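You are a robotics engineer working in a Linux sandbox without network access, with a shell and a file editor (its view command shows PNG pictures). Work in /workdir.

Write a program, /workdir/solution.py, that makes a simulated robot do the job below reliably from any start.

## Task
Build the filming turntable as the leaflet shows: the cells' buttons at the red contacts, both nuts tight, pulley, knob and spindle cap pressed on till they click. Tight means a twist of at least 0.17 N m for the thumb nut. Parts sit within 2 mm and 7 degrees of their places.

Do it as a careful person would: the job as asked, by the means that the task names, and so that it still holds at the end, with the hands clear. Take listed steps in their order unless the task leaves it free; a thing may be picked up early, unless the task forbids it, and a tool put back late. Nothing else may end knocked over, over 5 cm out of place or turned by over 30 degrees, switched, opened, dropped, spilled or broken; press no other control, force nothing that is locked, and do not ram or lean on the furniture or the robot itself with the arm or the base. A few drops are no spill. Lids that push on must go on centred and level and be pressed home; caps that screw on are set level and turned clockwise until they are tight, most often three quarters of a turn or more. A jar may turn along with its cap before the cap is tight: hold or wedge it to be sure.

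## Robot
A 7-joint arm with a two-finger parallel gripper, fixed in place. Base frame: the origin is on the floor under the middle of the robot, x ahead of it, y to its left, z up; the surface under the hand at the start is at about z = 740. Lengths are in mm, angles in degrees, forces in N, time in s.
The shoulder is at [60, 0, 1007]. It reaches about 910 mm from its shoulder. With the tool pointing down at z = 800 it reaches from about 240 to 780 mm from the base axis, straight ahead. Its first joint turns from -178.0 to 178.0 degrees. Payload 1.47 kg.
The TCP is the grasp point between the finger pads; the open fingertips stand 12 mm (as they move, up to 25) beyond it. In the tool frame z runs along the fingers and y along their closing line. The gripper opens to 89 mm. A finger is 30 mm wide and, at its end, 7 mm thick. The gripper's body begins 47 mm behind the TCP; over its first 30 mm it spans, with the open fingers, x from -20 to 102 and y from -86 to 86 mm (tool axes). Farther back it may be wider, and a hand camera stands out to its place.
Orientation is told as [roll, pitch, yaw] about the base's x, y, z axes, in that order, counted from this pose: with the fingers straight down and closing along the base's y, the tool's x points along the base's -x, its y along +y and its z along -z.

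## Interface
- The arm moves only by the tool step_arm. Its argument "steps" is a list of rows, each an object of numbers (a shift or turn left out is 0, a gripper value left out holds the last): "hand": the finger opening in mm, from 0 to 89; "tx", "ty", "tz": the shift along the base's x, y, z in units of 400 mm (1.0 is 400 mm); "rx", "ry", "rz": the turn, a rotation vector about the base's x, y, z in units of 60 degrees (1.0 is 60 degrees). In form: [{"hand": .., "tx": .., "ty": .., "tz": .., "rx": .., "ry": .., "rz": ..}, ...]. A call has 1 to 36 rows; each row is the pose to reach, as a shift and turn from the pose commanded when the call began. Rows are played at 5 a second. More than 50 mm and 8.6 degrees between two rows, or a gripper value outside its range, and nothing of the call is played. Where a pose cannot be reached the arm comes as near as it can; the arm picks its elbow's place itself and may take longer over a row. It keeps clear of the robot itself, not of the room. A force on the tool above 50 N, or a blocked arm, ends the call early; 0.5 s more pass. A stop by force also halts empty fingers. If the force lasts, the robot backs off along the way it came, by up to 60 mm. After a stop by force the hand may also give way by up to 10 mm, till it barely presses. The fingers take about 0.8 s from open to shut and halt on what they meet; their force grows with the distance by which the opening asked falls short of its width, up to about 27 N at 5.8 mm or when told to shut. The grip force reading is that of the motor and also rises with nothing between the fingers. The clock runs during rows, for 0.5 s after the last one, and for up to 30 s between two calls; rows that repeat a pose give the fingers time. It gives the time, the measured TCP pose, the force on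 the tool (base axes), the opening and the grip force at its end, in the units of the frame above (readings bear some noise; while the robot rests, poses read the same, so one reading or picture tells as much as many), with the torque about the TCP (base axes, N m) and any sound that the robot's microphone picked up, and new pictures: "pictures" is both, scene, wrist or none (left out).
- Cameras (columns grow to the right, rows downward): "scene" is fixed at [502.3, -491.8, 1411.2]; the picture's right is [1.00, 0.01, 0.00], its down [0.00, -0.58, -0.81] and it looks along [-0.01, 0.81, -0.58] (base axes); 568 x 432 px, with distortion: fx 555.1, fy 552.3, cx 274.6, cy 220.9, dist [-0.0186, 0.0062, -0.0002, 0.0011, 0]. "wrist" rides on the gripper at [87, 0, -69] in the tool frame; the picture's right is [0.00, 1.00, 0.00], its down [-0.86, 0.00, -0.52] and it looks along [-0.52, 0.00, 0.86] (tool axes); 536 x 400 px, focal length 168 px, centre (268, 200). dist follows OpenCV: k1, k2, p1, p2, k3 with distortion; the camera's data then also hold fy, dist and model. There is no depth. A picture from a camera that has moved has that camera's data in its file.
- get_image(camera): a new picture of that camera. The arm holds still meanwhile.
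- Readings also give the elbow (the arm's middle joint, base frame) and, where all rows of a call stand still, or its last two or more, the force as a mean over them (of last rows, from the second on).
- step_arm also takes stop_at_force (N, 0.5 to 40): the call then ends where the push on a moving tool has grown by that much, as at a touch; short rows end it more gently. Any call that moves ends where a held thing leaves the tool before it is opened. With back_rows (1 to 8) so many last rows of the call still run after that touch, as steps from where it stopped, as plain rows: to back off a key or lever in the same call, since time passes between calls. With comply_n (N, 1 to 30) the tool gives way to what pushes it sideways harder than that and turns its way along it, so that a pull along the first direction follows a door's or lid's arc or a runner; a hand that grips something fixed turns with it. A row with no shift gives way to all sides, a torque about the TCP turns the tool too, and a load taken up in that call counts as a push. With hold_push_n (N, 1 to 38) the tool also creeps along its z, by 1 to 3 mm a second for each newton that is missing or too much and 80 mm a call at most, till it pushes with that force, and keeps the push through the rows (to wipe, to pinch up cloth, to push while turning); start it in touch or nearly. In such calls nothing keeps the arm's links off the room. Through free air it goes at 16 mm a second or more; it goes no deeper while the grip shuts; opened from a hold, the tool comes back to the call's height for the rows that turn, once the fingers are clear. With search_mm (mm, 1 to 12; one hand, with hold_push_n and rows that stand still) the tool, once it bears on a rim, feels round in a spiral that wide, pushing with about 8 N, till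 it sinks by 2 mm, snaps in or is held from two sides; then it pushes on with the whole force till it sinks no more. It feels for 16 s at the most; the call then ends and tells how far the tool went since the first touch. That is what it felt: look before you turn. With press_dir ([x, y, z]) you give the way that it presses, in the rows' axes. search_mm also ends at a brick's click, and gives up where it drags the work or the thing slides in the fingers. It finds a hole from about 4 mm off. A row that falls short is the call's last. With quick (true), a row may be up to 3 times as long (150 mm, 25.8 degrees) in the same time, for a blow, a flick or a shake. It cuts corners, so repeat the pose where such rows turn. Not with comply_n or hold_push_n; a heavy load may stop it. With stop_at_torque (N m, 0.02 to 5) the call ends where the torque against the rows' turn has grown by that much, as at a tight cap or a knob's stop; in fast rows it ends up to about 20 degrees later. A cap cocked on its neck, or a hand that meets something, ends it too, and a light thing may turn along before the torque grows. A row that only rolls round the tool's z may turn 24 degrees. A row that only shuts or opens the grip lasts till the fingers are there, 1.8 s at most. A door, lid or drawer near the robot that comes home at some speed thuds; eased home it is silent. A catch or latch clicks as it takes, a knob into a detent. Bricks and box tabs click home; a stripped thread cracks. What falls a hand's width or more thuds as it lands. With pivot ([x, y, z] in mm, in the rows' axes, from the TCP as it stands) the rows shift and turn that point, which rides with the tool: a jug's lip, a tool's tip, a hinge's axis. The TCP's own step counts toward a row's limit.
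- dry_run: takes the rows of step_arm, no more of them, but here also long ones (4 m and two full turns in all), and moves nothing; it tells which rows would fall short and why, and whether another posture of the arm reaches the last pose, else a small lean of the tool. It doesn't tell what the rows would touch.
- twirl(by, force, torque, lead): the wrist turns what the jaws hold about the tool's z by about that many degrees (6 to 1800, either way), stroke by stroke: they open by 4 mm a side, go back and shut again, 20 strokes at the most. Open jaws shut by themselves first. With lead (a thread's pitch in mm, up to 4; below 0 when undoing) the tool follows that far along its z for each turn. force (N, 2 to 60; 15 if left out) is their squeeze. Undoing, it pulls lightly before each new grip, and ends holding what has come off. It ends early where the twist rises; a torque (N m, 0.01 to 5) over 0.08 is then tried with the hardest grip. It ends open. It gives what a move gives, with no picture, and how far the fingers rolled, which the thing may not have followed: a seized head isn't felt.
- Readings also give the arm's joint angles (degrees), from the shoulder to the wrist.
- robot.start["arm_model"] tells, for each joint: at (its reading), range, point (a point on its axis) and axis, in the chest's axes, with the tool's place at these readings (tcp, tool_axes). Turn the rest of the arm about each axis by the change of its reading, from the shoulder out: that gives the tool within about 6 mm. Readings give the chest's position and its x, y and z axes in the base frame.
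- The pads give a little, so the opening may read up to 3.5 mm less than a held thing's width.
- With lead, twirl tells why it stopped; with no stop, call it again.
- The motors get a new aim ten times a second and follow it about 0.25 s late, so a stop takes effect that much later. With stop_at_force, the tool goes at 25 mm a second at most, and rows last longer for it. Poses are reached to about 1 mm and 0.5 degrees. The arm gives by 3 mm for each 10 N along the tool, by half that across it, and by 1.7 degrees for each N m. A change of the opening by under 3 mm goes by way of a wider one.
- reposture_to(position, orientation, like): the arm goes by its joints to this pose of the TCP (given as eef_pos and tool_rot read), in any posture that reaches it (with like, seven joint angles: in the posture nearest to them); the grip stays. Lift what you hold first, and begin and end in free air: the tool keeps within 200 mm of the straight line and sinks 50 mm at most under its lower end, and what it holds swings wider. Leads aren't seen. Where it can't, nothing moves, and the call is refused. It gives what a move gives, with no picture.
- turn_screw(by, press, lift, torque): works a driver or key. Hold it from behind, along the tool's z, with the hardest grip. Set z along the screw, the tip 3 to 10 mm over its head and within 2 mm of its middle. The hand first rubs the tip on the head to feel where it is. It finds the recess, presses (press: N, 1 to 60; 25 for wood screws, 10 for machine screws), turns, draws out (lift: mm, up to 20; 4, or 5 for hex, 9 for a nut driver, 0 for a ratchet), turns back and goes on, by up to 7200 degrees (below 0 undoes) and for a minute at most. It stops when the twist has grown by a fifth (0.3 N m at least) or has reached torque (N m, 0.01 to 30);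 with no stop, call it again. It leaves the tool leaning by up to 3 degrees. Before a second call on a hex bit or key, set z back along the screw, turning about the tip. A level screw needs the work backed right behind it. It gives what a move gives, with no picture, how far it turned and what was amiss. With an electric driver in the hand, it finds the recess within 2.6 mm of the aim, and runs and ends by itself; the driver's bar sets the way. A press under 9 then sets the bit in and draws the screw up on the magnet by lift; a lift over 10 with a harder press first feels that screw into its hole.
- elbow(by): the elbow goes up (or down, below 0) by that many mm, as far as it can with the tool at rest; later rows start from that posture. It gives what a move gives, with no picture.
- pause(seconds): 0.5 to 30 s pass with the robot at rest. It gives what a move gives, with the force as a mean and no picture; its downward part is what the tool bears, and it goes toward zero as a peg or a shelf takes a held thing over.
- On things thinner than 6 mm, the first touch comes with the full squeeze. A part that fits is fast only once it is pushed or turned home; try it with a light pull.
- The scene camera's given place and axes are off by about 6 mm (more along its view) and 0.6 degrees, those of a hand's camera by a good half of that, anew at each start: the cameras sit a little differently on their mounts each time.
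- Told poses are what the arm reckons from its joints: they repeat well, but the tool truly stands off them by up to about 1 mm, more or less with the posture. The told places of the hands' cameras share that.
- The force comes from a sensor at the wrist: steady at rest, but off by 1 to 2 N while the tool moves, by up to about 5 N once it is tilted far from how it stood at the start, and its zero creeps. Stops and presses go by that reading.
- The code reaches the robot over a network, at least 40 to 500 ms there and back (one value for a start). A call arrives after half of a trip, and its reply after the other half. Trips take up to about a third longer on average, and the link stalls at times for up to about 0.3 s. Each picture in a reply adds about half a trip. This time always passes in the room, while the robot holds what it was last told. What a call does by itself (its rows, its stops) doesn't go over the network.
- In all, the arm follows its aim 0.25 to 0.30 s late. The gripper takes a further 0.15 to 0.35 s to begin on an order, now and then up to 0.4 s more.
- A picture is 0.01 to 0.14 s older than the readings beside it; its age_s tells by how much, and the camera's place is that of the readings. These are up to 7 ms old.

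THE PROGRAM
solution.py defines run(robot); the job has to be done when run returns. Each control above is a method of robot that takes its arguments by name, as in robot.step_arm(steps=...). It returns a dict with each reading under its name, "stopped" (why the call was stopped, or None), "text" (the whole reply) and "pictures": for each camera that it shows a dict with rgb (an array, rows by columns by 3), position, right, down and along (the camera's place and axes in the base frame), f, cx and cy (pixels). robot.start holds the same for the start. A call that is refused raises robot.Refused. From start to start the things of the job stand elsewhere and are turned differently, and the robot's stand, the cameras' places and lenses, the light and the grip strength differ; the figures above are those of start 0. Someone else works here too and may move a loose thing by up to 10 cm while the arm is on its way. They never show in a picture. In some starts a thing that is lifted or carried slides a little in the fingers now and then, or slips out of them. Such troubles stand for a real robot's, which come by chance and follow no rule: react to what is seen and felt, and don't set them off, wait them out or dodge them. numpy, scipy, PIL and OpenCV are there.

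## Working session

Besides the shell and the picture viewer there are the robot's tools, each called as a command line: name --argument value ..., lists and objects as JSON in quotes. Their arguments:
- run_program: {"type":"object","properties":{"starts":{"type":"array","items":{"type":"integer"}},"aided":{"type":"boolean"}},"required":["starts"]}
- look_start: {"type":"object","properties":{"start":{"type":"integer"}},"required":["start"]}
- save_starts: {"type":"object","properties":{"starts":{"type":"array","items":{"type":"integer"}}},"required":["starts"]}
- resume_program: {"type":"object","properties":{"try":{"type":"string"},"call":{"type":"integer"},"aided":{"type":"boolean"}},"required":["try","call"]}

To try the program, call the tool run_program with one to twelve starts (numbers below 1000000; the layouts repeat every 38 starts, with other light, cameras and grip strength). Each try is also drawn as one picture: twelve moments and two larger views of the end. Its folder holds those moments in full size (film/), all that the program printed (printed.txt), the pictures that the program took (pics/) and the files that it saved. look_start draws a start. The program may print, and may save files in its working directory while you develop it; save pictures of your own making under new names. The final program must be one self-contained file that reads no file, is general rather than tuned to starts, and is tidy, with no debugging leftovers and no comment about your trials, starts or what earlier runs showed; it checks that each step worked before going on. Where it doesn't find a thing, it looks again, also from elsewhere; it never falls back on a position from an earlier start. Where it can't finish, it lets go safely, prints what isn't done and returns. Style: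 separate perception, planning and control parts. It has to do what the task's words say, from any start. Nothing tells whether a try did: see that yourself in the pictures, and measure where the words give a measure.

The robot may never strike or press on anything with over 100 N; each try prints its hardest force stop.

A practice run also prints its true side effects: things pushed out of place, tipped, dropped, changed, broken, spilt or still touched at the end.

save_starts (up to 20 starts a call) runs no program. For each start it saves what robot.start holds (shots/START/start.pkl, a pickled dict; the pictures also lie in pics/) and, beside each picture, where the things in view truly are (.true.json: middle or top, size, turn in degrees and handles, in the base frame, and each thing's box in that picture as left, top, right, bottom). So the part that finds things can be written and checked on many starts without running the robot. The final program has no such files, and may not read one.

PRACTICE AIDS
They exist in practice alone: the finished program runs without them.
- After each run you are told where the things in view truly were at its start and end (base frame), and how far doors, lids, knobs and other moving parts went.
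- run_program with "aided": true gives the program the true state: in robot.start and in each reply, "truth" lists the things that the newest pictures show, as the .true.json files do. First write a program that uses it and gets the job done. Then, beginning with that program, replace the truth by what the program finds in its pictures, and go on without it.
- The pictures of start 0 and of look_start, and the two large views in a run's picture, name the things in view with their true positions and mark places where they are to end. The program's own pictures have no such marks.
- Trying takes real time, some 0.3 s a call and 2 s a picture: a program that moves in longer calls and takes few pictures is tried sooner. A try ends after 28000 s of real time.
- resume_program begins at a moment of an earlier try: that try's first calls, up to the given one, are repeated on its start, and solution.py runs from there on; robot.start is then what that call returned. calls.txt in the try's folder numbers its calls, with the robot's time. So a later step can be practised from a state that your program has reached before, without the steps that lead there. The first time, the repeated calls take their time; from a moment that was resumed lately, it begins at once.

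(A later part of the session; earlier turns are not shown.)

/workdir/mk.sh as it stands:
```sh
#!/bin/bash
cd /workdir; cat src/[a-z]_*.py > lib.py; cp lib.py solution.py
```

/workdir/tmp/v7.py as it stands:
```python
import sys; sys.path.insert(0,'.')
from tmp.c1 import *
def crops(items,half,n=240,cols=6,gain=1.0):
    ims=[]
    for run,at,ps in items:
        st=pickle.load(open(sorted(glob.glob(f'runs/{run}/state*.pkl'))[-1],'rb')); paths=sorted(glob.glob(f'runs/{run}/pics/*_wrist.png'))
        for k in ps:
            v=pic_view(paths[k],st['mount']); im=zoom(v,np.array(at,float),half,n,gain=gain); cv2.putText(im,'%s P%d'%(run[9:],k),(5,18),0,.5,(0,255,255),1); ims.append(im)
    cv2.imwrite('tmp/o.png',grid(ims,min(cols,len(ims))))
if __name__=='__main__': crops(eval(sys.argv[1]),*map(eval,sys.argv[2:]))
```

```bash
cd /workdir; ./mk.sh; grep -E "^==|^!!|FOUND|STATE|tumble|stage|bore|gripped|no stage" runs/022_start98/log.txt | sed -E 's/ +/ /g; s/np.float(64|32)//g' | awk '/^ stage/{print $1,$2,"tilt",$0; next} {print}' | sed -E 's/^(stage [0-9.]+) tilt.* tilt ([0-9.]+ [0-9.]+).*/\1 \2/' | grep -v "^ bore" | cut -c1-150
```

```text
== tumble knob 234.2 call 0
stage 1.32 0.0 0.0
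 gripped [0.25 0.09 0.14] width 21.7 22
tumble 39.35 100.0
 gripped [-0.2 0.03 0.22] width 21.7 22
FOUND knob [376.02 249.26 749.78] 90.0 [ 0.76 0.65 -0. ] true top [0.78 0.6 0.17] 0.79
STATE 0 [376.66 249.79 749.78] 90.0 [ 0.78 0.62 -0. ] 0.78 P 14 []
stage 14.94 90.0 26.0
 gripped [-0.06 -0.43 -0.1 ] width 21.7 22
STATE 1 [336.48 328.7 739. ] 0.0 [0. 0. 1.] 0.93 P 21 []
== tumble motor 347.8 call 42
stage 1.66 0.0 0.0
 gripped [ 0.23 0.06 -0.19] width 24.7 24.8
tumble 37.56 100.0
 gripped [0.01 0.08 0.07] width 24.7 24.8
FOUND motor [359.72 272.95 748.14] 90.0 [0.78 0.63 0. ] true top [0.74 0.65 0.17] 0.61
STATE 0 [359.95 272.76 748.14] 90.0 [0.78 0.63 0. ] 0.63 P 35 [([371.0, 281.0, 749.0], 90)]
stage 15.75 90.0 26.0
 gripped [ 0.11 -0.1 0.19] width 24.7 24.8
STATE 1 [202.85 559.76 739. ] 0.0 [0. 0. 1.] 0.7 P 42 [([203.0, 560.0, 752.0], 0)]
== tumble spindle cap 482.1 call 85
stage 1.32 0.0 0.0
 gripped [ 0.45 -0.17 0.43] width 17.5 18
tumble 41.02 100.0
 gripped [-0.09 -0.15 0.17] width 17.9 18
FOUND spindle cap [204.52 450.8 747.99] 90.0 [-0.31 -0.95 0. ] true top [0.31 0.93 0.17] 0.74
STATE 0 [205.06 450.99 747.99] 90.0 [-0.35 -0.94 0. ] 0.72 P 56 []
stage 16.01 90.0 26.0
 gripped [ 0.58 0.51 -0.21] width 17.5 18
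STATE 1 [373.24 261.24 751. ] 180.0 [-0. 0. -1.] 0.86 P 63 []
stage 41.15 180.0 100.0
 gripped [ 0.38 0.56 -0.07] width 17.9 18
STATE 2 [208.95 451.38 747.99] 90.0 [-0.29 -0.96 -0. ] 0.79 P 70 []
stage 16.01 90.0 26.0
 gripped [ 0.02 0.05 -0.02] width 17.5 18
STATE 3 [262.86 407.09 739. ] 0.0 [0. 0. 1.] 0.86 P 77 []
== tumble pulley 717.2 call 159
stage 1.33 0.0 0.0
 gripped [-0.29 0.44 0.03] width 12.2 12
tumble 44.1 108.0
 gripped [0.28 0.12 0.51] width 12.2 12
FOUND pulley [359.18 288.33 746. ] 94.86 [ 0.72 0.69 -0.08] true top [0.69 0.66 0.31] 0.67
STATE 0 [367.97 296.47 744.96] 90.0 [-0.68 -0.73 -0. ] 0.66 P 91 [([365.0, 292.0, 746.0], 90)]
stage 19.31 90.0 26.0
 gripped [ 0.18 0.1 -0.05] width 11.8 12
STATE 1 [392.35 239.21 751. ] 180.0 [ 0. -0. -1.] 0.72 P 98 [([393.0, 239.0, 746.0], 180)]
stage 44.15 180.0 108.0
 gripped [0.35 0.18 0.25] width 12.2 12
STATE 2 [360.59 287.92 744.96] 90.0 [-0.76 -0.65 0. ] 0.72 P 105 [([356.0, 284.0, 746.0], 87)]
stage 19.3 90.0 26.0
 gripped [0.09 0.24 0. ] width 12.2 12
STATE 3 [391.24 238.98 739. ] 0.0 [0. 0. 1.] 0.66 P 112 [([393.0, 239.0, 746.0], 0)]
== tumble riser 975.8 call 239
stage 0.05 0.0 0.0
 gripped [-0.03 0.65 0.34] width 54.0 54
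tumble 30.02 92.0
 gripped [0.04 0.05 0.17] width 53.6 54
FOUND riser [109.75 639.59 765.96] 90.0 [-0.07 -1. 0. ] true top [-0.08 -1. 0.03] 0.86
STATE 0 [109.73 639.52 765.96] 90.0 [-0.07 -1. 0. ] 0.89 P 126 [([109.0, 622.0, 767.0], 90)]
stage 10.77 90.0 10.0
 gripped [ 0.12 0.48 -0.34] width 53.6 54
STATE 1 [225.1 452.07 739. ] 0.0 [0. 0. 1.] 0.94 P 133 [([226.0, 452.0, 757.0], 0)]
== tumble idler wheel 1110.3 call 284
stage 3.02 0.0 0.0
 gripped [0.32 0.5 0.29] width 27.7 28
tumble 42.49 100.0
 gripped [ 0.2 0.57 -0.07] width 27.7 28
FOUND idler wheel [239.18 541.19 752.98] 90.0 [0.3 0.95 0. ] true top [0.31 0.93 0.17] 0.67
STATE 0 [239.02 541.24 752.98] 90.0 [0.31 0.95 0. ] 0.68 P 147 [([242.0, 548.0, 754.0], 90), ([137.0, 530.0, 748.0], 0)]
stage 14.1 90.0 18.0
 gripped [0.11 0.06 0.06] width 27.7 28
STATE 1 [126.28 611.86 739. ] 0.0 [0. 0. 1.] 0.87 P 154 [([127.0, 612.0, 747.0], 0), ([137.0, 530.0, 748.0], 0)]
== tumble thumb nut 1236.2 call 327
stage 0.34 0.0 0.0
 gripped [0.63 0.79 0.16] width 24.7 25
tumble 39.81 108.0
 gripped [ 0.38 -0.34 0.09] width 24.7 25
FOUND thumb nut [416.57 274.63 739. ] 0.0 [0. 0. 1.] true top [0.75 0.58 0.31] 0.7
STATE 0 [416.45 274.4 739. ] 0.0 [0. 0. 1.] 0.73 P 168 [([157.0, 440.0, 757.0], 0)]
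```

```bash
cd /workdir && export OMP_NUM_THREADS=1 OPENBLAS_NUM_THREADS=1; cp runs/021_start98/state03.pkl runs/022_start98/; grep "bore" runs/022_start98/log.txt | sed -E 's/np.float(64|32)//g; s/ +/ /g' | awk '{printf "%s%s@%d ", $2,$3,$4}' | cut -c1-1500; python tmp/v7.py "[('022_start98',(416.5,274.4,746),[167,168]),('022_start98',(373,261,748),[62,63]),('022_start98',(392.3,239,748),[97,98]),('022_start98',(382,254,750),[13,14]),('022_start98',(205,451,748),[55]),('022_start98',(364,292,745),[91]),('022_start98',(109,630,766),[125,126])]" 26
```

```text
[(0.0),(0.66)]@90 [(0.0),(0.09)]@0 [(0.38),(0.53)]@90 [(0.0),(0.66)]@90 [(0.0),(0.0)]@90 [(0.0),(0.0)]@90 [(0.0),(0.0)]@0 [(0.0),(0.03)]@0 [(0.0),(0.0)]@0 [(0.0),(-0.03)]@0 [(0.0),(0.0)]@90 [(0.0),(0.24)]@90 [(0.0),(0.42)]@90 [(0.0),(-0.06)]@0 [(0.81),(0.0)]@90 [(0.0),(0.77)]@90 [(0.0),(0.85)]@0 [(0.0),(0.83)]@0 [(0.0),(0.0)]@90 [(0.0),(0.82)]@90 [(0.0),(0.01)]@0 [(0.0),(-0.0)]@0 [(0.0),(-0.01)]@0 [(0.62),(0.0)]@94 [(0.0),(0.64)]@90 [(-0.01),(0.0)]@90 [(-0.01),(0.0)]@90 [(0.0),(-0.0)]@0 [(0.0),(0.63)]@90 [(0.0),(0.04)]@0 [(0.0),(0.57)]@90 [(0.76),(0.0)]@180 [(0.77),(0.0)]@180 [(0.0),(-0.03)]@0 [(0.0),(0.0)]@90 [(0.0),(0.02)]@0 [(0.0),(0.39)]@90 [(0.0),(-0.01)]@0 [(0.0),(0.0)]@0 [(0.92),(0.0)]@90 [(0.81),(0.0)]@90 [(0.0),(0.3)]@90 [(0.0),(0.17)]@90 [(0.0),(0.0)]@90 [(0.0),(0.0)]@90 [(0.0),(0.0)]@0 [(0.0),(0.05)]@0 [(0.0),(-0.03)]@0 [(-0.08),(0.0)]@93 [(0.0),(0.02)]@0 [(0.0),(-0.05)]@0 [(0.0),(-0.0)]@0 [(0.0),(0.02)]@0 
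```

View /workdir/tmp/o.png

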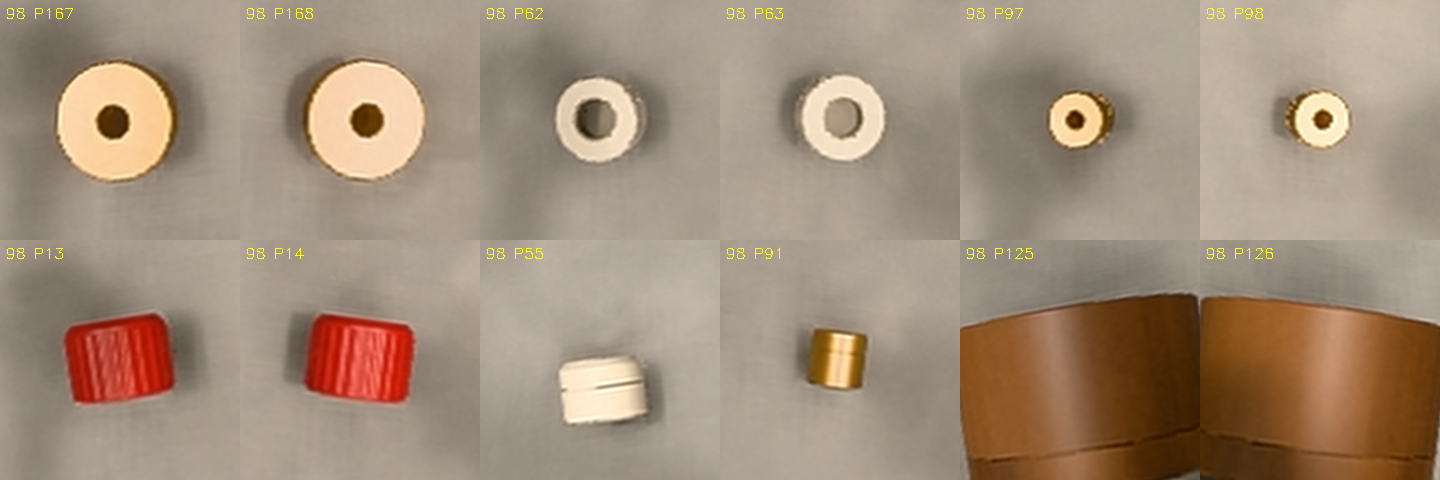

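```bash
cd /workdir && wc -l src/*.py && cat mk.sh && cat tmp/sm.sh && cat src/a_head.py src/a_zdev.py src/b_solid.py
```

```text
   106 src/a_head.py
     8 src/a_zdev.py
    77 src/b_solid.py
   217 src/c_kit.py
   422 src/d_see.py
    67 src/e_reach.py
   291 src/f_plan.py
   107 src/g_arm.py
   686 src/h_job.py
  1981 total
#!/bin/bash
cd /workdir; cat src/[a-z]_*.py > lib.py; cp lib.py solution.py
#!/bin/bash
# one-line-per-part summary of unusual events
for r in "$@"; do echo "### $r $(grep -m1 '^table' /workdir/runs/$r/log.txt | cut -c1-12) grip $(grep -m1 -B1 gripped /workdir/runs/$r/log.txt | grep -o 'w [0-9.]* [0-9.]*' | cut -d' ' -f3)"
python - "$r" <<'PY'
import sys,re
cur='';ev=[];strokes=[]
def flush():
    global ev,strokes
    if strokes:
        ev.append('N%d:'%strokes[-1][0]+','.join('%d%s'%(b-a,'s' if s else '') for t,a,b,s in strokes[-4:])+' stops%d'%sum(s for *_,s in strokes))
    if ev: print(' ',cur,'|',' ; '.join(ev))
    ev=[];strokes=[]
nd=0
for l in open(f'/workdir/runs/{sys.argv[1]}/log.txt'):
    if l.startswith('     '):
        if 'out of reach' in l or 'force on the tool' in l and 'asked' not in l and 'as much' not in l: ev.append('RAW '+l.split(']')[-1].strip()[:90])
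        if 'crack' in l: ev.append('CRACK')
        continue
    l=re.sub(r' +',' ',l.replace('np.float64','').replace('array','')).strip()
    if l.startswith('=='): flush(); cur=l[3:]; nd=0
    elif l.startswith('stroke '): p=l.split(); strokes.append((float(p[1]),float(p[2]),float(p[3]),'stopped' in l))
    elif l.startswith(('!!','LOST','move aside','peck','not there','gone','righting','regain')): ev.append(l[:130].replace('the arm was stopped in','').replace('; the commanded pose is now the measured one',''))
    elif l.startswith('draw'): ev.append('draw')
    elif l.startswith('stage'): ev.append(l[:10])
    elif l.startswith('slide') and l.split()[1:3]!=['0.0','0']: ev.append(l[:42])
    elif l.startswith('depth'):
        v=[float(x) for x in l[l.index('[')+1:l.index(']')].split()]
        exp={'cell':(0,6),'thumb':(6,),'ball':(4,),'spindle':(0,1.5),'platter':(0.5,)}.get(cur.split()[0],(0,))
        if min(abs(v[2]-e) for e in exp)>1.3 or max(abs(v[0]),abs(v[1]))>1.3: ev.append('d%s%s'%(v,'S'*('snap' in l)))
    elif l.startswith('examined'):
        v=[float(x) for x in l[l.index('[')+1:l.index(']')].split()]; p=l.split()
        if float(p[-1])<.85*float(p[-3]) or float(p[-3])<.45: ev.append('ex%s %s/%s'%(v,p[-3],p[-1]))
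flush()
PY
done
"""Builds the filming turntable from its kit, in the leaflet's order.

The file has five parts: the drawings of the kit and of the hand, perception (edge models matched to the hand
camera's pictures), planning (grips, reach, clearance, paths), control (moves, touches, presses) and the job.
Lengths are in mm, angles in degrees, forces in N; poses are 4 x 4 matrices.
"""
import functools
import itertools
import re
from dataclasses import dataclass

import cv2
import numpy as np
from scipy import ndimage
from scipy.optimize import least_squares
from scipy.spatial.transform import Rotation


class Trouble(Exception):
    """A step did not work out; the message says what was seen or felt."""


# ======================================================================================================================
# Geometry
# ======================================================================================================================

X, Y, Z = np.eye(3)


def frame(rotation=None, position=(0, 0, 0)):
    pose = np.eye(4)
    pose[:3, 3] = position
    if rotation is not None:
        pose[:3, :3] = rotation
    return pose


def shift(x=0.0, y=0.0, z=0.0):
    return frame(None, (x, y, z))


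def turn(vector):
    """The pose that turns about the origin by a rotation vector in degrees."""
    return frame(Rotation.from_rotvec(np.asarray(vector, float), degrees=True).as_matrix())


def upright(x, y, z, yaw=0.0):
    return shift(x, y, z) @ turn(Z * yaw)


def moved(poses, by):
    poses = poses.copy()
    poses[..., :3, 3] += by
    return poses


def apply(pose, points):
    return np.asarray(points, float) @ pose[:3, :3].T + pose[:3, 3]


def inverse(poses):
    return np.linalg.inv(poses)


def turn_between(start, end):
    return Rotation.from_matrix(end[:3, :3] @ start[:3, :3].T).as_rotvec(degrees=True)


def norm(vector):
    return np.linalg.norm(vector, axis=-1)


def unit(vector):
    return vector / np.maximum(norm(vector), 1e-9)[..., None]


def wrap(angle):
    return (angle + 180.0) % 360.0 - 180.0


def heading(vector):
    return np.degrees(np.arctan2(vector[..., 1], vector[..., 0]))


def direction(angle):
    angle = np.radians(angle)
    return np.stack([np.cos(angle), np.sin(angle), np.zeros_like(angle)], -1)


def yaw_of(pose):
    return heading(pose[:3, 0])


def tilt_of(pose):
    """How far a thing's z axis is from pointing straight up."""
    return np.degrees(np.arccos(np.clip(pose[..., 2, 2], -1, 1)))


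def lean_of(tool):
    """How far the fingers are from pointing straight down."""
    return 180 - tilt_of(tool)


def apart(a, b):
    """The level distance between two poses."""
    return norm(a[:2, 3] - b[:2, 3])
import pickle  #DEV
np.set_printoptions(precision=2, suppress=True, linewidth=200)  #DEV
LOG = open('log.txt', 'a')  #DEV
def log(*a): print(*[round(float(x), 2) if isinstance(x, (float, np.floating)) else x for x in a], file=LOG, flush=True)  #DEV
def dump(b): pickle.dump(dict(table=b.bench.table, mount=b.arm.mount, base=b.bench.base.pose, fixtures=[(t.kind.name, t.pose, t.score) for t in b.bench.fixtures], loose=[(t.kind.name, t.pose, t.score) for t in b.bench.loose], filled=[[k for k, s in enumerate(SEATS) if s is f][0] for f in b.bench.filled], ground=b.bench.ground, time=b.arm.reply['time']), open('state%02d.pkl' % len(b.bench.filled), 'wb'))  #DEV
def truth_of(arm, name, pose):  #DEV
    for t in arm.truth:  #DEV
        if name.split()[-1] in t['name'] and norm(np.array(t['centre']) - pose[:3, 3]) < 45: log('  TRUTH', t['name'], apply(inverse(pose), t['centre']), 'yaw', round(wrap(t['yaw'] - yaw_of(pose))), 'tilt', t['tilt'])  #DEV


# ======================================================================================================================
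# Drawings: convex solids and their edges
# ======================================================================================================================

@dataclass
class Solid:
    """A convex body: its bounding planes (normal, offset) and samples of its edges.

    An edge sample holds its point, its tangent and the normals of the two faces that meet there.
    A solid without planes is a mere marking."""
    planes: np.ndarray
    edges: np.ndarray

    def placed(self, pose):
        normals = self.planes[:, :3] @ pose[:3, :3].T
        edges = self.edges @ pose[:3, :3].T
        edges[:, 0] += pose[:3, 3]
        return Solid(np.column_stack([normals, self.planes[:, 3] + normals @ pose[:3, 3]]), edges)

    def pierce(self, starts, ways, grow=0.0):
        """Where the lines start + t * way enter and leave the solid, as two arrays of t."""
        room = self.planes[:, 3] + grow - starts @ self.planes[:, :3].T
        speed = ways @ self.planes[:, :3].T
        t = room / np.where(np.abs(speed) < 1e-9, 1e-9, speed)
        return np.where(speed <= -1e-9, t, -np.inf).max(-1), np.where(speed > -1e-9, t, np.inf).min(-1)


def prism(corners, low, high, spacing=2.0):
    """An upright solid over a convex outline, given anticlockwise."""
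    corners = np.column_stack([corners, np.zeros(len(corners))])
    sides = np.roll(corners, -1, 0) - corners
    tangents, lengths = unit(sides), norm(sides)
    normals = np.cross(tangents, Z)
    count = max(8, round(lengths.sum() / spacing))
    along = (np.arange(count) + 0.5) * lengths.sum() / count
    side = np.searchsorted(np.cumsum(lengths), along)
    rim = corners[side] + tangents[side] * (along - np.cumsum(lengths)[side] + lengths[side])[:, None]
    up = np.tile(Z, (count, 1))
    if low == high:
        return Solid(np.zeros((0, 4)), np.stack([rim + Z * high, tangents[side], up, 0 * up], 1))
    edges = [np.stack([rim + Z * z, tangents[side], normals[side], up * way], 1) for z, way in ((low, -1), (high, 1))]
    for z in np.arange(low + spacing / 2, high, spacing):
        edges.append(np.stack([corners + Z * z, np.tile(Z, (len(corners), 1)), np.roll(normals, 1, 0), normals], 1))
    planes = np.vstack([np.column_stack([normals, (normals * corners).sum(1)]), [0, 0, 1, high], [0, 0, -1, -low]])
    return Solid(planes, np.concatenate(edges))


def disc(radius, low, high, x=0.0, y=0.0, flats=np.inf, spacing=2.0):
    """An upright cylinder, with two flats if these are nearer to its axis than the radius."""
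    count = 16 if radius < 7 else 32
    corners = direction((np.arange(count) + 0.5) * 360 / count)[:, :2] * radius * (1 + 3.3 / count ** 2)
    corners[:, 0] = np.clip(corners[:, 0], -flats, flats)
    return prism(corners + (x, y), low, high, spacing)


def ring(radius, z, x=0.0, y=0.0, flats=np.inf):
    """The rim of a hole or of a round marking."""
    return disc(radius, z, z, x, y, flats)


def block(length, width, low, high, x=0.0, y=0.0, corner=0.0, spacing=2.0):
    angles = (np.arange(4)[:, None] * 90 + (np.linspace(0, 90, 5) if corner else [45])).ravel()
    signs = np.repeat([(1, 1), (-1, 1), (-1, -1), (1, -1)], len(angles) // 4, 0)
    corners = signs * (length / 2 - corner, width / 2 - corner) + corner * direction(angles)[:, :2]
    return prism(corners + (x, y), low, high, spacing)


def hidden(solids, eye, points):
    """Which of the points lie behind one of the solids, seen from the eye."""
    behind = np.zeros(len(points), bool)
    for solid in solids:
        if len(solid.planes):
            enter, leave = solid.pierce(eye, points - eye, -0.3)
            behind |= (enter < leave) & (enter < 1) & (leave > 0)
    return behind
```

```bash
cd /workdir && cat src/c_kit.py
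```

```text
# ======================================================================================================================
# Drawings: the kit and the hand
# ======================================================================================================================

# Colours as (hue, hue tolerance, saturation at which they count in full); a hue of None is any grey.
GREY, GLINT, SLATE = (None, 0, 0.45), (None, 0, 0.6), (None, 0, 0.8)
RED, ORANGE, WALNUT, WOOD = (3, 12, 0.4), (28, 12, 0.4), (30, 12, 0.3), (38, 12, 0.3)
BRASS, YELLOW, GREEN = (47, 17, 0.22), (53, 12, 0.5), (135, 25, 0.2)
TEAL, BLUE = (182, 18, 0.3), (215, 20, 0.2)


@dataclass(eq=False)
class Kind:
    """The drawing of one kind of thing. Its frame stands in the middle of its underside, z up."""
    name: str
    solids: list
    paint: list                      # (colour, points that show it)
    symmetry: int = 0                # the turn after which it looks the same; 0 for a round thing
    rests: tuple = (0.0,)            # heights over the table at which it is looked for
    least: float = 0.33              # the lowest score at which it is believed

    def __post_init__(self):
        self.edges = np.concatenate([solid.edges for solid in self.solids])
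        self.radius = norm(self.edges[:, 0, :2]).max()
        self.height = self.edges[:, 0, 2].max()

    def outline(self, eye):
        """Points and tangents of the creases and contours that an eye at this place sees."""
        points, tangents, first, second = self.edges.transpose(1, 0, 2)
        faces = ((eye - points) * first).sum(1) > 0, ((eye - points) * second).sum(1) > 0
        shown = (faces[0] != faces[1]) | (faces[0] & ((first * second).sum(1) < 0.8))
        shown[shown] = ~hidden(self.solids, eye, points[shown])
        return points[shown], tangents[shown]


class Sphere(Kind):
    def outline(self, eye):
        middle = Z * self.radius
        sight = unit(eye - middle)
        side = unit(np.cross(sight, (1.0, 0.1, 0.0)))
        spokes = direction(np.arange(24) * 15.0) @ np.array([side, np.cross(sight, side), sight])
        return middle + self.radius * spokes, np.cross(sight, spokes)


def dots(radius, z, x=0.0, y=0.0, count=12):
    return radius * direction(np.arange(count) * 360 / count) + (x, y, z)


def patch(length, width, z, x=0.0, y=0.0):
    grid = np.stack(np.meshgrid(np.linspace(-0.5, 0.5, 5), np.linspace(-0.5, 0.5, 3), 0), -1).reshape(-1, 3)
    return grid * (length, width, 0) + (x, y, z)


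PLATE = 10.0                         # height of the base plate's top
SPINDLE, IDLER_PIN, POCKET, BOARD_SEAT = (-53.0, 0.0), (-10.6, 0.0), (9.65, 0.0), (80.0, -38.0)
CUPS = [(SPINDLE[0] + a * 38.9, b * 38.9) for a in (-1, 1) for b in (-1, 1)]
STUDS = [(30.0, 34.7), (118.0, 34.7)]
BAYS = [(74.0, 20.1), (74.0, 49.4)]
STANDOFFS = [(BOARD_SEAT[0] + a * 24, BOARD_SEAT[1] + b * 13) for a, b in ((-1, 1), (1, -1), (-1, -1), (1, 1))]
ALONG_X = shift(0, 0, 9) @ turn(Y * 90)

BASE = Kind('base', [block(259, 143.5, 0, PLATE - 0.3, corner=7, spacing=6)] + [solid.placed(shift(z=PLATE)) for solid in (
    [disc(9, 0, 8, *SPINDLE), disc(3.8, 8, 56, *SPINDLE), disc(6, 0, 17, *IDLER_PIN), disc(2.3, 17, 32.5, *IDLER_PIN),
     disc(15.3, 0, 5, *POCKET, flats=12.5), ring(13.1, 5, *POCKET, flats=10.2)]
    + [solid for at in CUPS for solid in (disc(11.7, 0, 24.3, *at), ring(8.65, 24.3, *at))]
    + [solid for at in STUDS for solid in (disc(5.6, 0, 25, *at), disc(2.6, 25, 37, *at))]
    + [disc(3.75, 0, 7.7, *at) for at in STANDOFFS] + [disc(1.3, 7.7, 14.6, *at) for at in STANDOFFS[:2]]
    + [block(1.8, 12, 0, 17.4, x, y) for x in (39.6, 108.3) for _, y in BAYS]
    + [block(6, 3, 0, 13, x, y + side) for x in (50, 98) for _, y in BAYS for side in (-10.8, 10.8)])],
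    [(SLATE, patch(200, 110, PLATE))], 360)

TRAY = Kind('tray', [block(170, 200, 0, 8, spacing=4)] + [block(5.5, 26, 8, 17, x, 10) for x in (-15, 15)]
            + [block(8, 43, 8, 17, x, 68.5, spacing=8) for x in (-28, 28)]
            + [block(20, 2, 8, 13, x, y) for x in (-60, -24, 24, 60) for y in (-51, -29)]
            + [solid for x in (-60, -20, 20, 60) for solid in (disc(8.3, 8, 15, x, -80), ring(5.8, 15, x, -80))],
            [(WOOD, np.vstack([patch(150, 10, 8, y=-14), patch(150, 4, 8, y=-94)]))], 360)

LEAFLET_LEAN = turn(X * 62)
LEAFLET = Kind('leaflet', [block(420, 300, -2, 0, y=150, spacing=8).placed(LEAFLET_LEAN)],
               [(GREY, patch(20, 4, 0, y=-8))], 180)

CELL = Kind('cell', [solid.placed(ALONG_X) for solid in (disc(9, -32.3, 30.7), disc(9.05, 17, 26.7), disc(3, 30.7, 32.5))],
            [(TEAL, patch(40, 6, 17.8, x=-8)), (GREY, patch(4, 6, 17.8, x=21.5))], 360, (8.0, 0.0))
COVER = Kind('cover', [block(106, 54, 0, 4, corner=6), ring(3.2, 4, -44), ring(3.2, 4, 44)],
             [(YELLOW, patch(70, 42, 4))], 180, (17.0, 0.0))
NUT = Kind('thumb nut', [disc(7, 0, 4), disc(12.5, 4, 12), ring(3.4, 12)], [(BRASS, dots(8.5, 12))], least=0.3)
BEARING = Kind('thrust bearing', [disc(14, 0, 9), ring(4.5, 9)], [(GREY, dots(9.5, 9))], least=0.55)
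BOARD = Kind('control board',
             [block(58, 36, 0, 1.8, corner=2), ring(1.9, 1.8, -24, 13), ring(1.9, 1.8, 24, -13),
              block(17, 17, 1.8, 11.5), disc(2.9, 11.5, 22), disc(3.1, 1.8, 9, -18, 1),
              block(10.5, 10.5, 1.8, 3.3, 18.6, 7), block(10.4, 8, 1.8, 5.7, -18.5, -13.5)],
             [(GREEN, np.vstack([patch(30, 3, 1.8, 0, 14), patch(20, 2, 1.8, 8, -15)])), (BLUE, dots(1.2, 9, -18, 1)),
              (GREY, np.vstack([dots(6, 11.5), dots(2.5, 3.3, 18.6, 7)]))], 360, (0.0, 8.0))
MOTOR = Kind('motor', [prism(12.5 * direction(np.ravel(np.linspace(43, 137, 5) + [[0], [180]]))[:, :2], 0, 15.3),
                       block(2, 2, 15.3, 25, spacing=3)], [(GREY, dots(6, 15.3))], 180, least=0.38)
KNOB = Kind('knob', [disc(10.8, 0, 15)], [(RED, dots(6, 15))])
PULLEY = Kind('pulley', [disc(6, 0, 12)], [(BRASS, dots(2.5, 12))])
DRIVE = Kind('drive wheel', [disc(28, 0, 8), ring(25, 8), disc(12, 8, 17), ring(4.5, 17)],
             [(BLUE, np.vstack([dots(20, 8), dots(8, 17)]))])
IDLER = Kind('idler wheel', [disc(14, 0, 9), ring(11.4, 9), disc(7, 9, 14), ring(3, 14)],
             [(ORANGE, np.vstack([dots(9.3, 9), dots(5, 14)]))])
BALL = Sphere('ball', [disc(5.5, 0, 16), disc(8, 4, 12)], [(GLINT, dots(1, 12))], 0, (0.0, 8.0, 13.0), 0.22)
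PLATTER = Kind('platter', [disc(70, 0, 4, spacing=4), disc(17, 4, 15), ring(4.5, 15)],
               [(GREY, np.vstack([dots(45, 4), dots(10, 15)]))])
CAP = Kind('spindle cap', [disc(9, 0, 12)], [(GREY, dots(4.5, 12))], least=0.53)
RISER = Kind('riser', [disc(27, 0, 34)], [(WALNUT, dots(17, 34))])

KIT = {CELL: 2, COVER: 1, NUT: 2, BEARING: 1, BOARD: 1, MOTOR: 1, KNOB: 1, PULLEY: 1, DRIVE: 1, IDLER: 1, BALL: 4,
       PLATTER: 1, CAP: 1, RISER: 1}

# Squat parts may come to lie any way up when they fall. Some show which is their underside only by a bore.
TUMBLING = (NUT, MOTOR, IDLER, KNOB, PULLEY, CAP, RISER)
BORES = {kind: Kind('bore', [ring(radius, 0).placed(turn(X * 180))], kind.paint)
         for kind, radius in ((KNOB, 3.2), (PULLEY, 1.5), (CAP, 4.2), (RISER, 17.5))}

OPEN = 89.0


def fingertip(width):
    """How far the fingertips stand beyond the TCP at this opening."""
    return float(np.interp(width, (4, 15, 30, 50, 70, 80, 89), (24.6, 24.9, 24.5, 22.5, 18.3, 15.4, 12.2)))


def finger_boxes(width):
    """The fingers' blades, ribs, knuckles and links as (low corner, high corner) in the tool frame."""
    tip, pad = fingertip(width), width / 2
    one = [((-15, pad, tip - 38), (15, pad + 6.5, tip)), ((-8, pad, tip - 38), (8, pad + 11.5, tip - 12)),
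           ((-16, pad, tip - 54), (16, pad + 20, tip - 38)), ((-17, pad - 4, tip - 72), (17, pad + 36, tip - 52))]
    return np.array(one + [((a[0], -b[1], a[2]), (b[0], -a[1], b[2])) for a, b in one], float)


def skin(boxes, spacing):
    """Points all over the faces of some boxes."""
    points = []
    for low, high in np.array(boxes, float):
        axes = [np.linspace(a, b, int(np.ceil((b - a) / spacing)) + 1) for a, b in zip(low, high)]
        grid = np.stack(np.meshgrid(*axes), -1).reshape(-1, 3)
        points.append(grid[((grid == low) | (grid == high)).any(1)])
    return np.concatenate(points)


def finger_points(width):
    boxes = finger_boxes(width)
    points = np.concatenate([skin(boxes[[0, 1, 4, 5]], 3.4), skin(boxes[[2, 6]], 5.5)])
    return points[points[:, 2] > fingertip(width) - 44]


def body_points(width):
    """The hand behind its fingers, the camera and the wrist, all drawn a little too large."""
    links = width / 2 + 44
    return np.concatenate([skin([((-20, -links, -80), (20, links, fingertip(width) - 52))], 14),
                           skin([((-24, -55, -85), (107, 55, -44))], 16),
                           skin([((-62, -68, -150), (112, 68, -85)), ((-58, -58, -300), (58, 58, -150))], 35)])


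@dataclass
class Hold:
    """Where the pads may close on a kind: a band up its z axis, of that width along the given directions."""
    low: float
    high: float
    width: float
    yaws: tuple = (0,)
    slide: tuple = (0, -5, 5, -9, 9)  # where along the pads the band may lie
    rolls: tuple = (0,)               # how far the closing line may slope
    least: float = 3.5                # the shortest length of the band that the pads must cover
    pitches: tuple = (0, -8, 8, -16, 16, -24, 24, -32, 32, -40, 40)
    along: tuple = (0,)               # where along its x axis the band may stand


HOLDS = {
    CELL: [Hold(6.5, 11.5, 18, (0, 180), (0, -4, 4), least=3.2, pitches=(0, -4, 4, -8, 8)),
           Hold(6.5, 11.5, 18, (0, 180), (0, -9, 9), least=3.2, pitches=(0, -8, 8, 20), along=(0, -12, 12, -20, 20))],
    COVER: [Hold(0, 4, 54, (0, 180), (0, -10, 10), (0, -4, 4, -7, 7, -10, 10), 2.5),
            Hold(0, 4, 54, (0, 180), (0,), least=2.0, pitches=(0,), along=(0, -10, 10, -20, 20))],
    NUT: [Hold(4, 12, 25)],
    BEARING: [Hold(0, 9, 28)],
    BOARD: [Hold(2, 11.5, 17, (0, 90, 180, 270), (0, -4, 4)),
            Hold(12, 21, 5.8, tuple(range(0, 360, 30)), (0, -6, 6, -9.5, 9.5), least=4.5, pitches=(0, *range(8, 57, 8)))],
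    MOTOR: [Hold(0, 15, 24.8), Hold(0, 15, 18.6, (90,)), Hold(0, 15, 24.8, (-30, -15, 15, 30))],
    KNOB: [Hold(0, 14, 22)],
    PULLEY: [Hold(0, 12, 12)],
    DRIVE: [Hold(8, 17, 24), Hold(0, 8, 56)],
    IDLER: [Hold(0, 9, 28), Hold(9, 14, 14, least=3)],
    BALL: [Hold(4.5, 11.5, 16, slide=(0, -4, 4, -8, 8, -10.5, 10.5), least=6.4, pitches=(0,))],
    PLATTER: [Hold(4, 15, 34)],
    CAP: [Hold(0, 12, 18)],
    RISER: [Hold(10, 34, 54)],
}


@dataclass(eq=False)
class Seat:
    """Where a kind belongs, in the base's frame, and how far above that it can first touch something."""
    kind: Kind
    pose: np.ndarray
    entry: float


def seats(kind, places, height, entry):
    return [Seat(kind, shift(*at, PLATE + height), entry) for at in places]


# The leaflet's steps, in its order.
STEPS = [seats(CELL, BAYS, 4, 14), seats(COVER, [(74, 34.7)], 25, 12), seats(NUT, STUDS, 29, 8.8),
         seats(BEARING, [SPINDLE], 8, 48.5), seats(BOARD, [BOARD_SEAT], 8, 7), seats(MOTOR, [POCKET], 0, 4.8),
         seats(KNOB, [BOARD_SEAT], 21, 9), seats(PULLEY, [POCKET], 17, 8.5),
         seats(DRIVE, [SPINDLE], 17, 39.5), seats(IDLER, [IDLER_PIN], 17, 15.5), seats(BALL, CUPS, 18, 7),
         seats(PLATTER, [SPINDLE], 33.5, 23), seats(CAP, [SPINDLE], 49, 7.5), seats(RISER, [SPINDLE], 38.5, 23)]
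SEATS = sum(STEPS, [])
SNAPPING = (CELL, KNOB, PULLEY, CAP)
# Parts that would swing in the fingers while they feel for their seats try these shifts one by one instead.
RINGS = [direction(60.0 * k + turned) * by for by, turned in ((0.9, 0), (1.7, 30)) for k in range(6)]
PECKS = {CELL: [X * by for by in (1.3, -1.3, 2.6, -2.6)], BOARD: RINGS, MOTOR: RINGS}
BALL_FALL = 4.0                      # the fingers do not fit into a cup, so a ball is let go this far above its seat
NUT_LEAD, NUT_TRAVEL = 1.0, 6.1      # per turn, and from the thread's start to the cover
```

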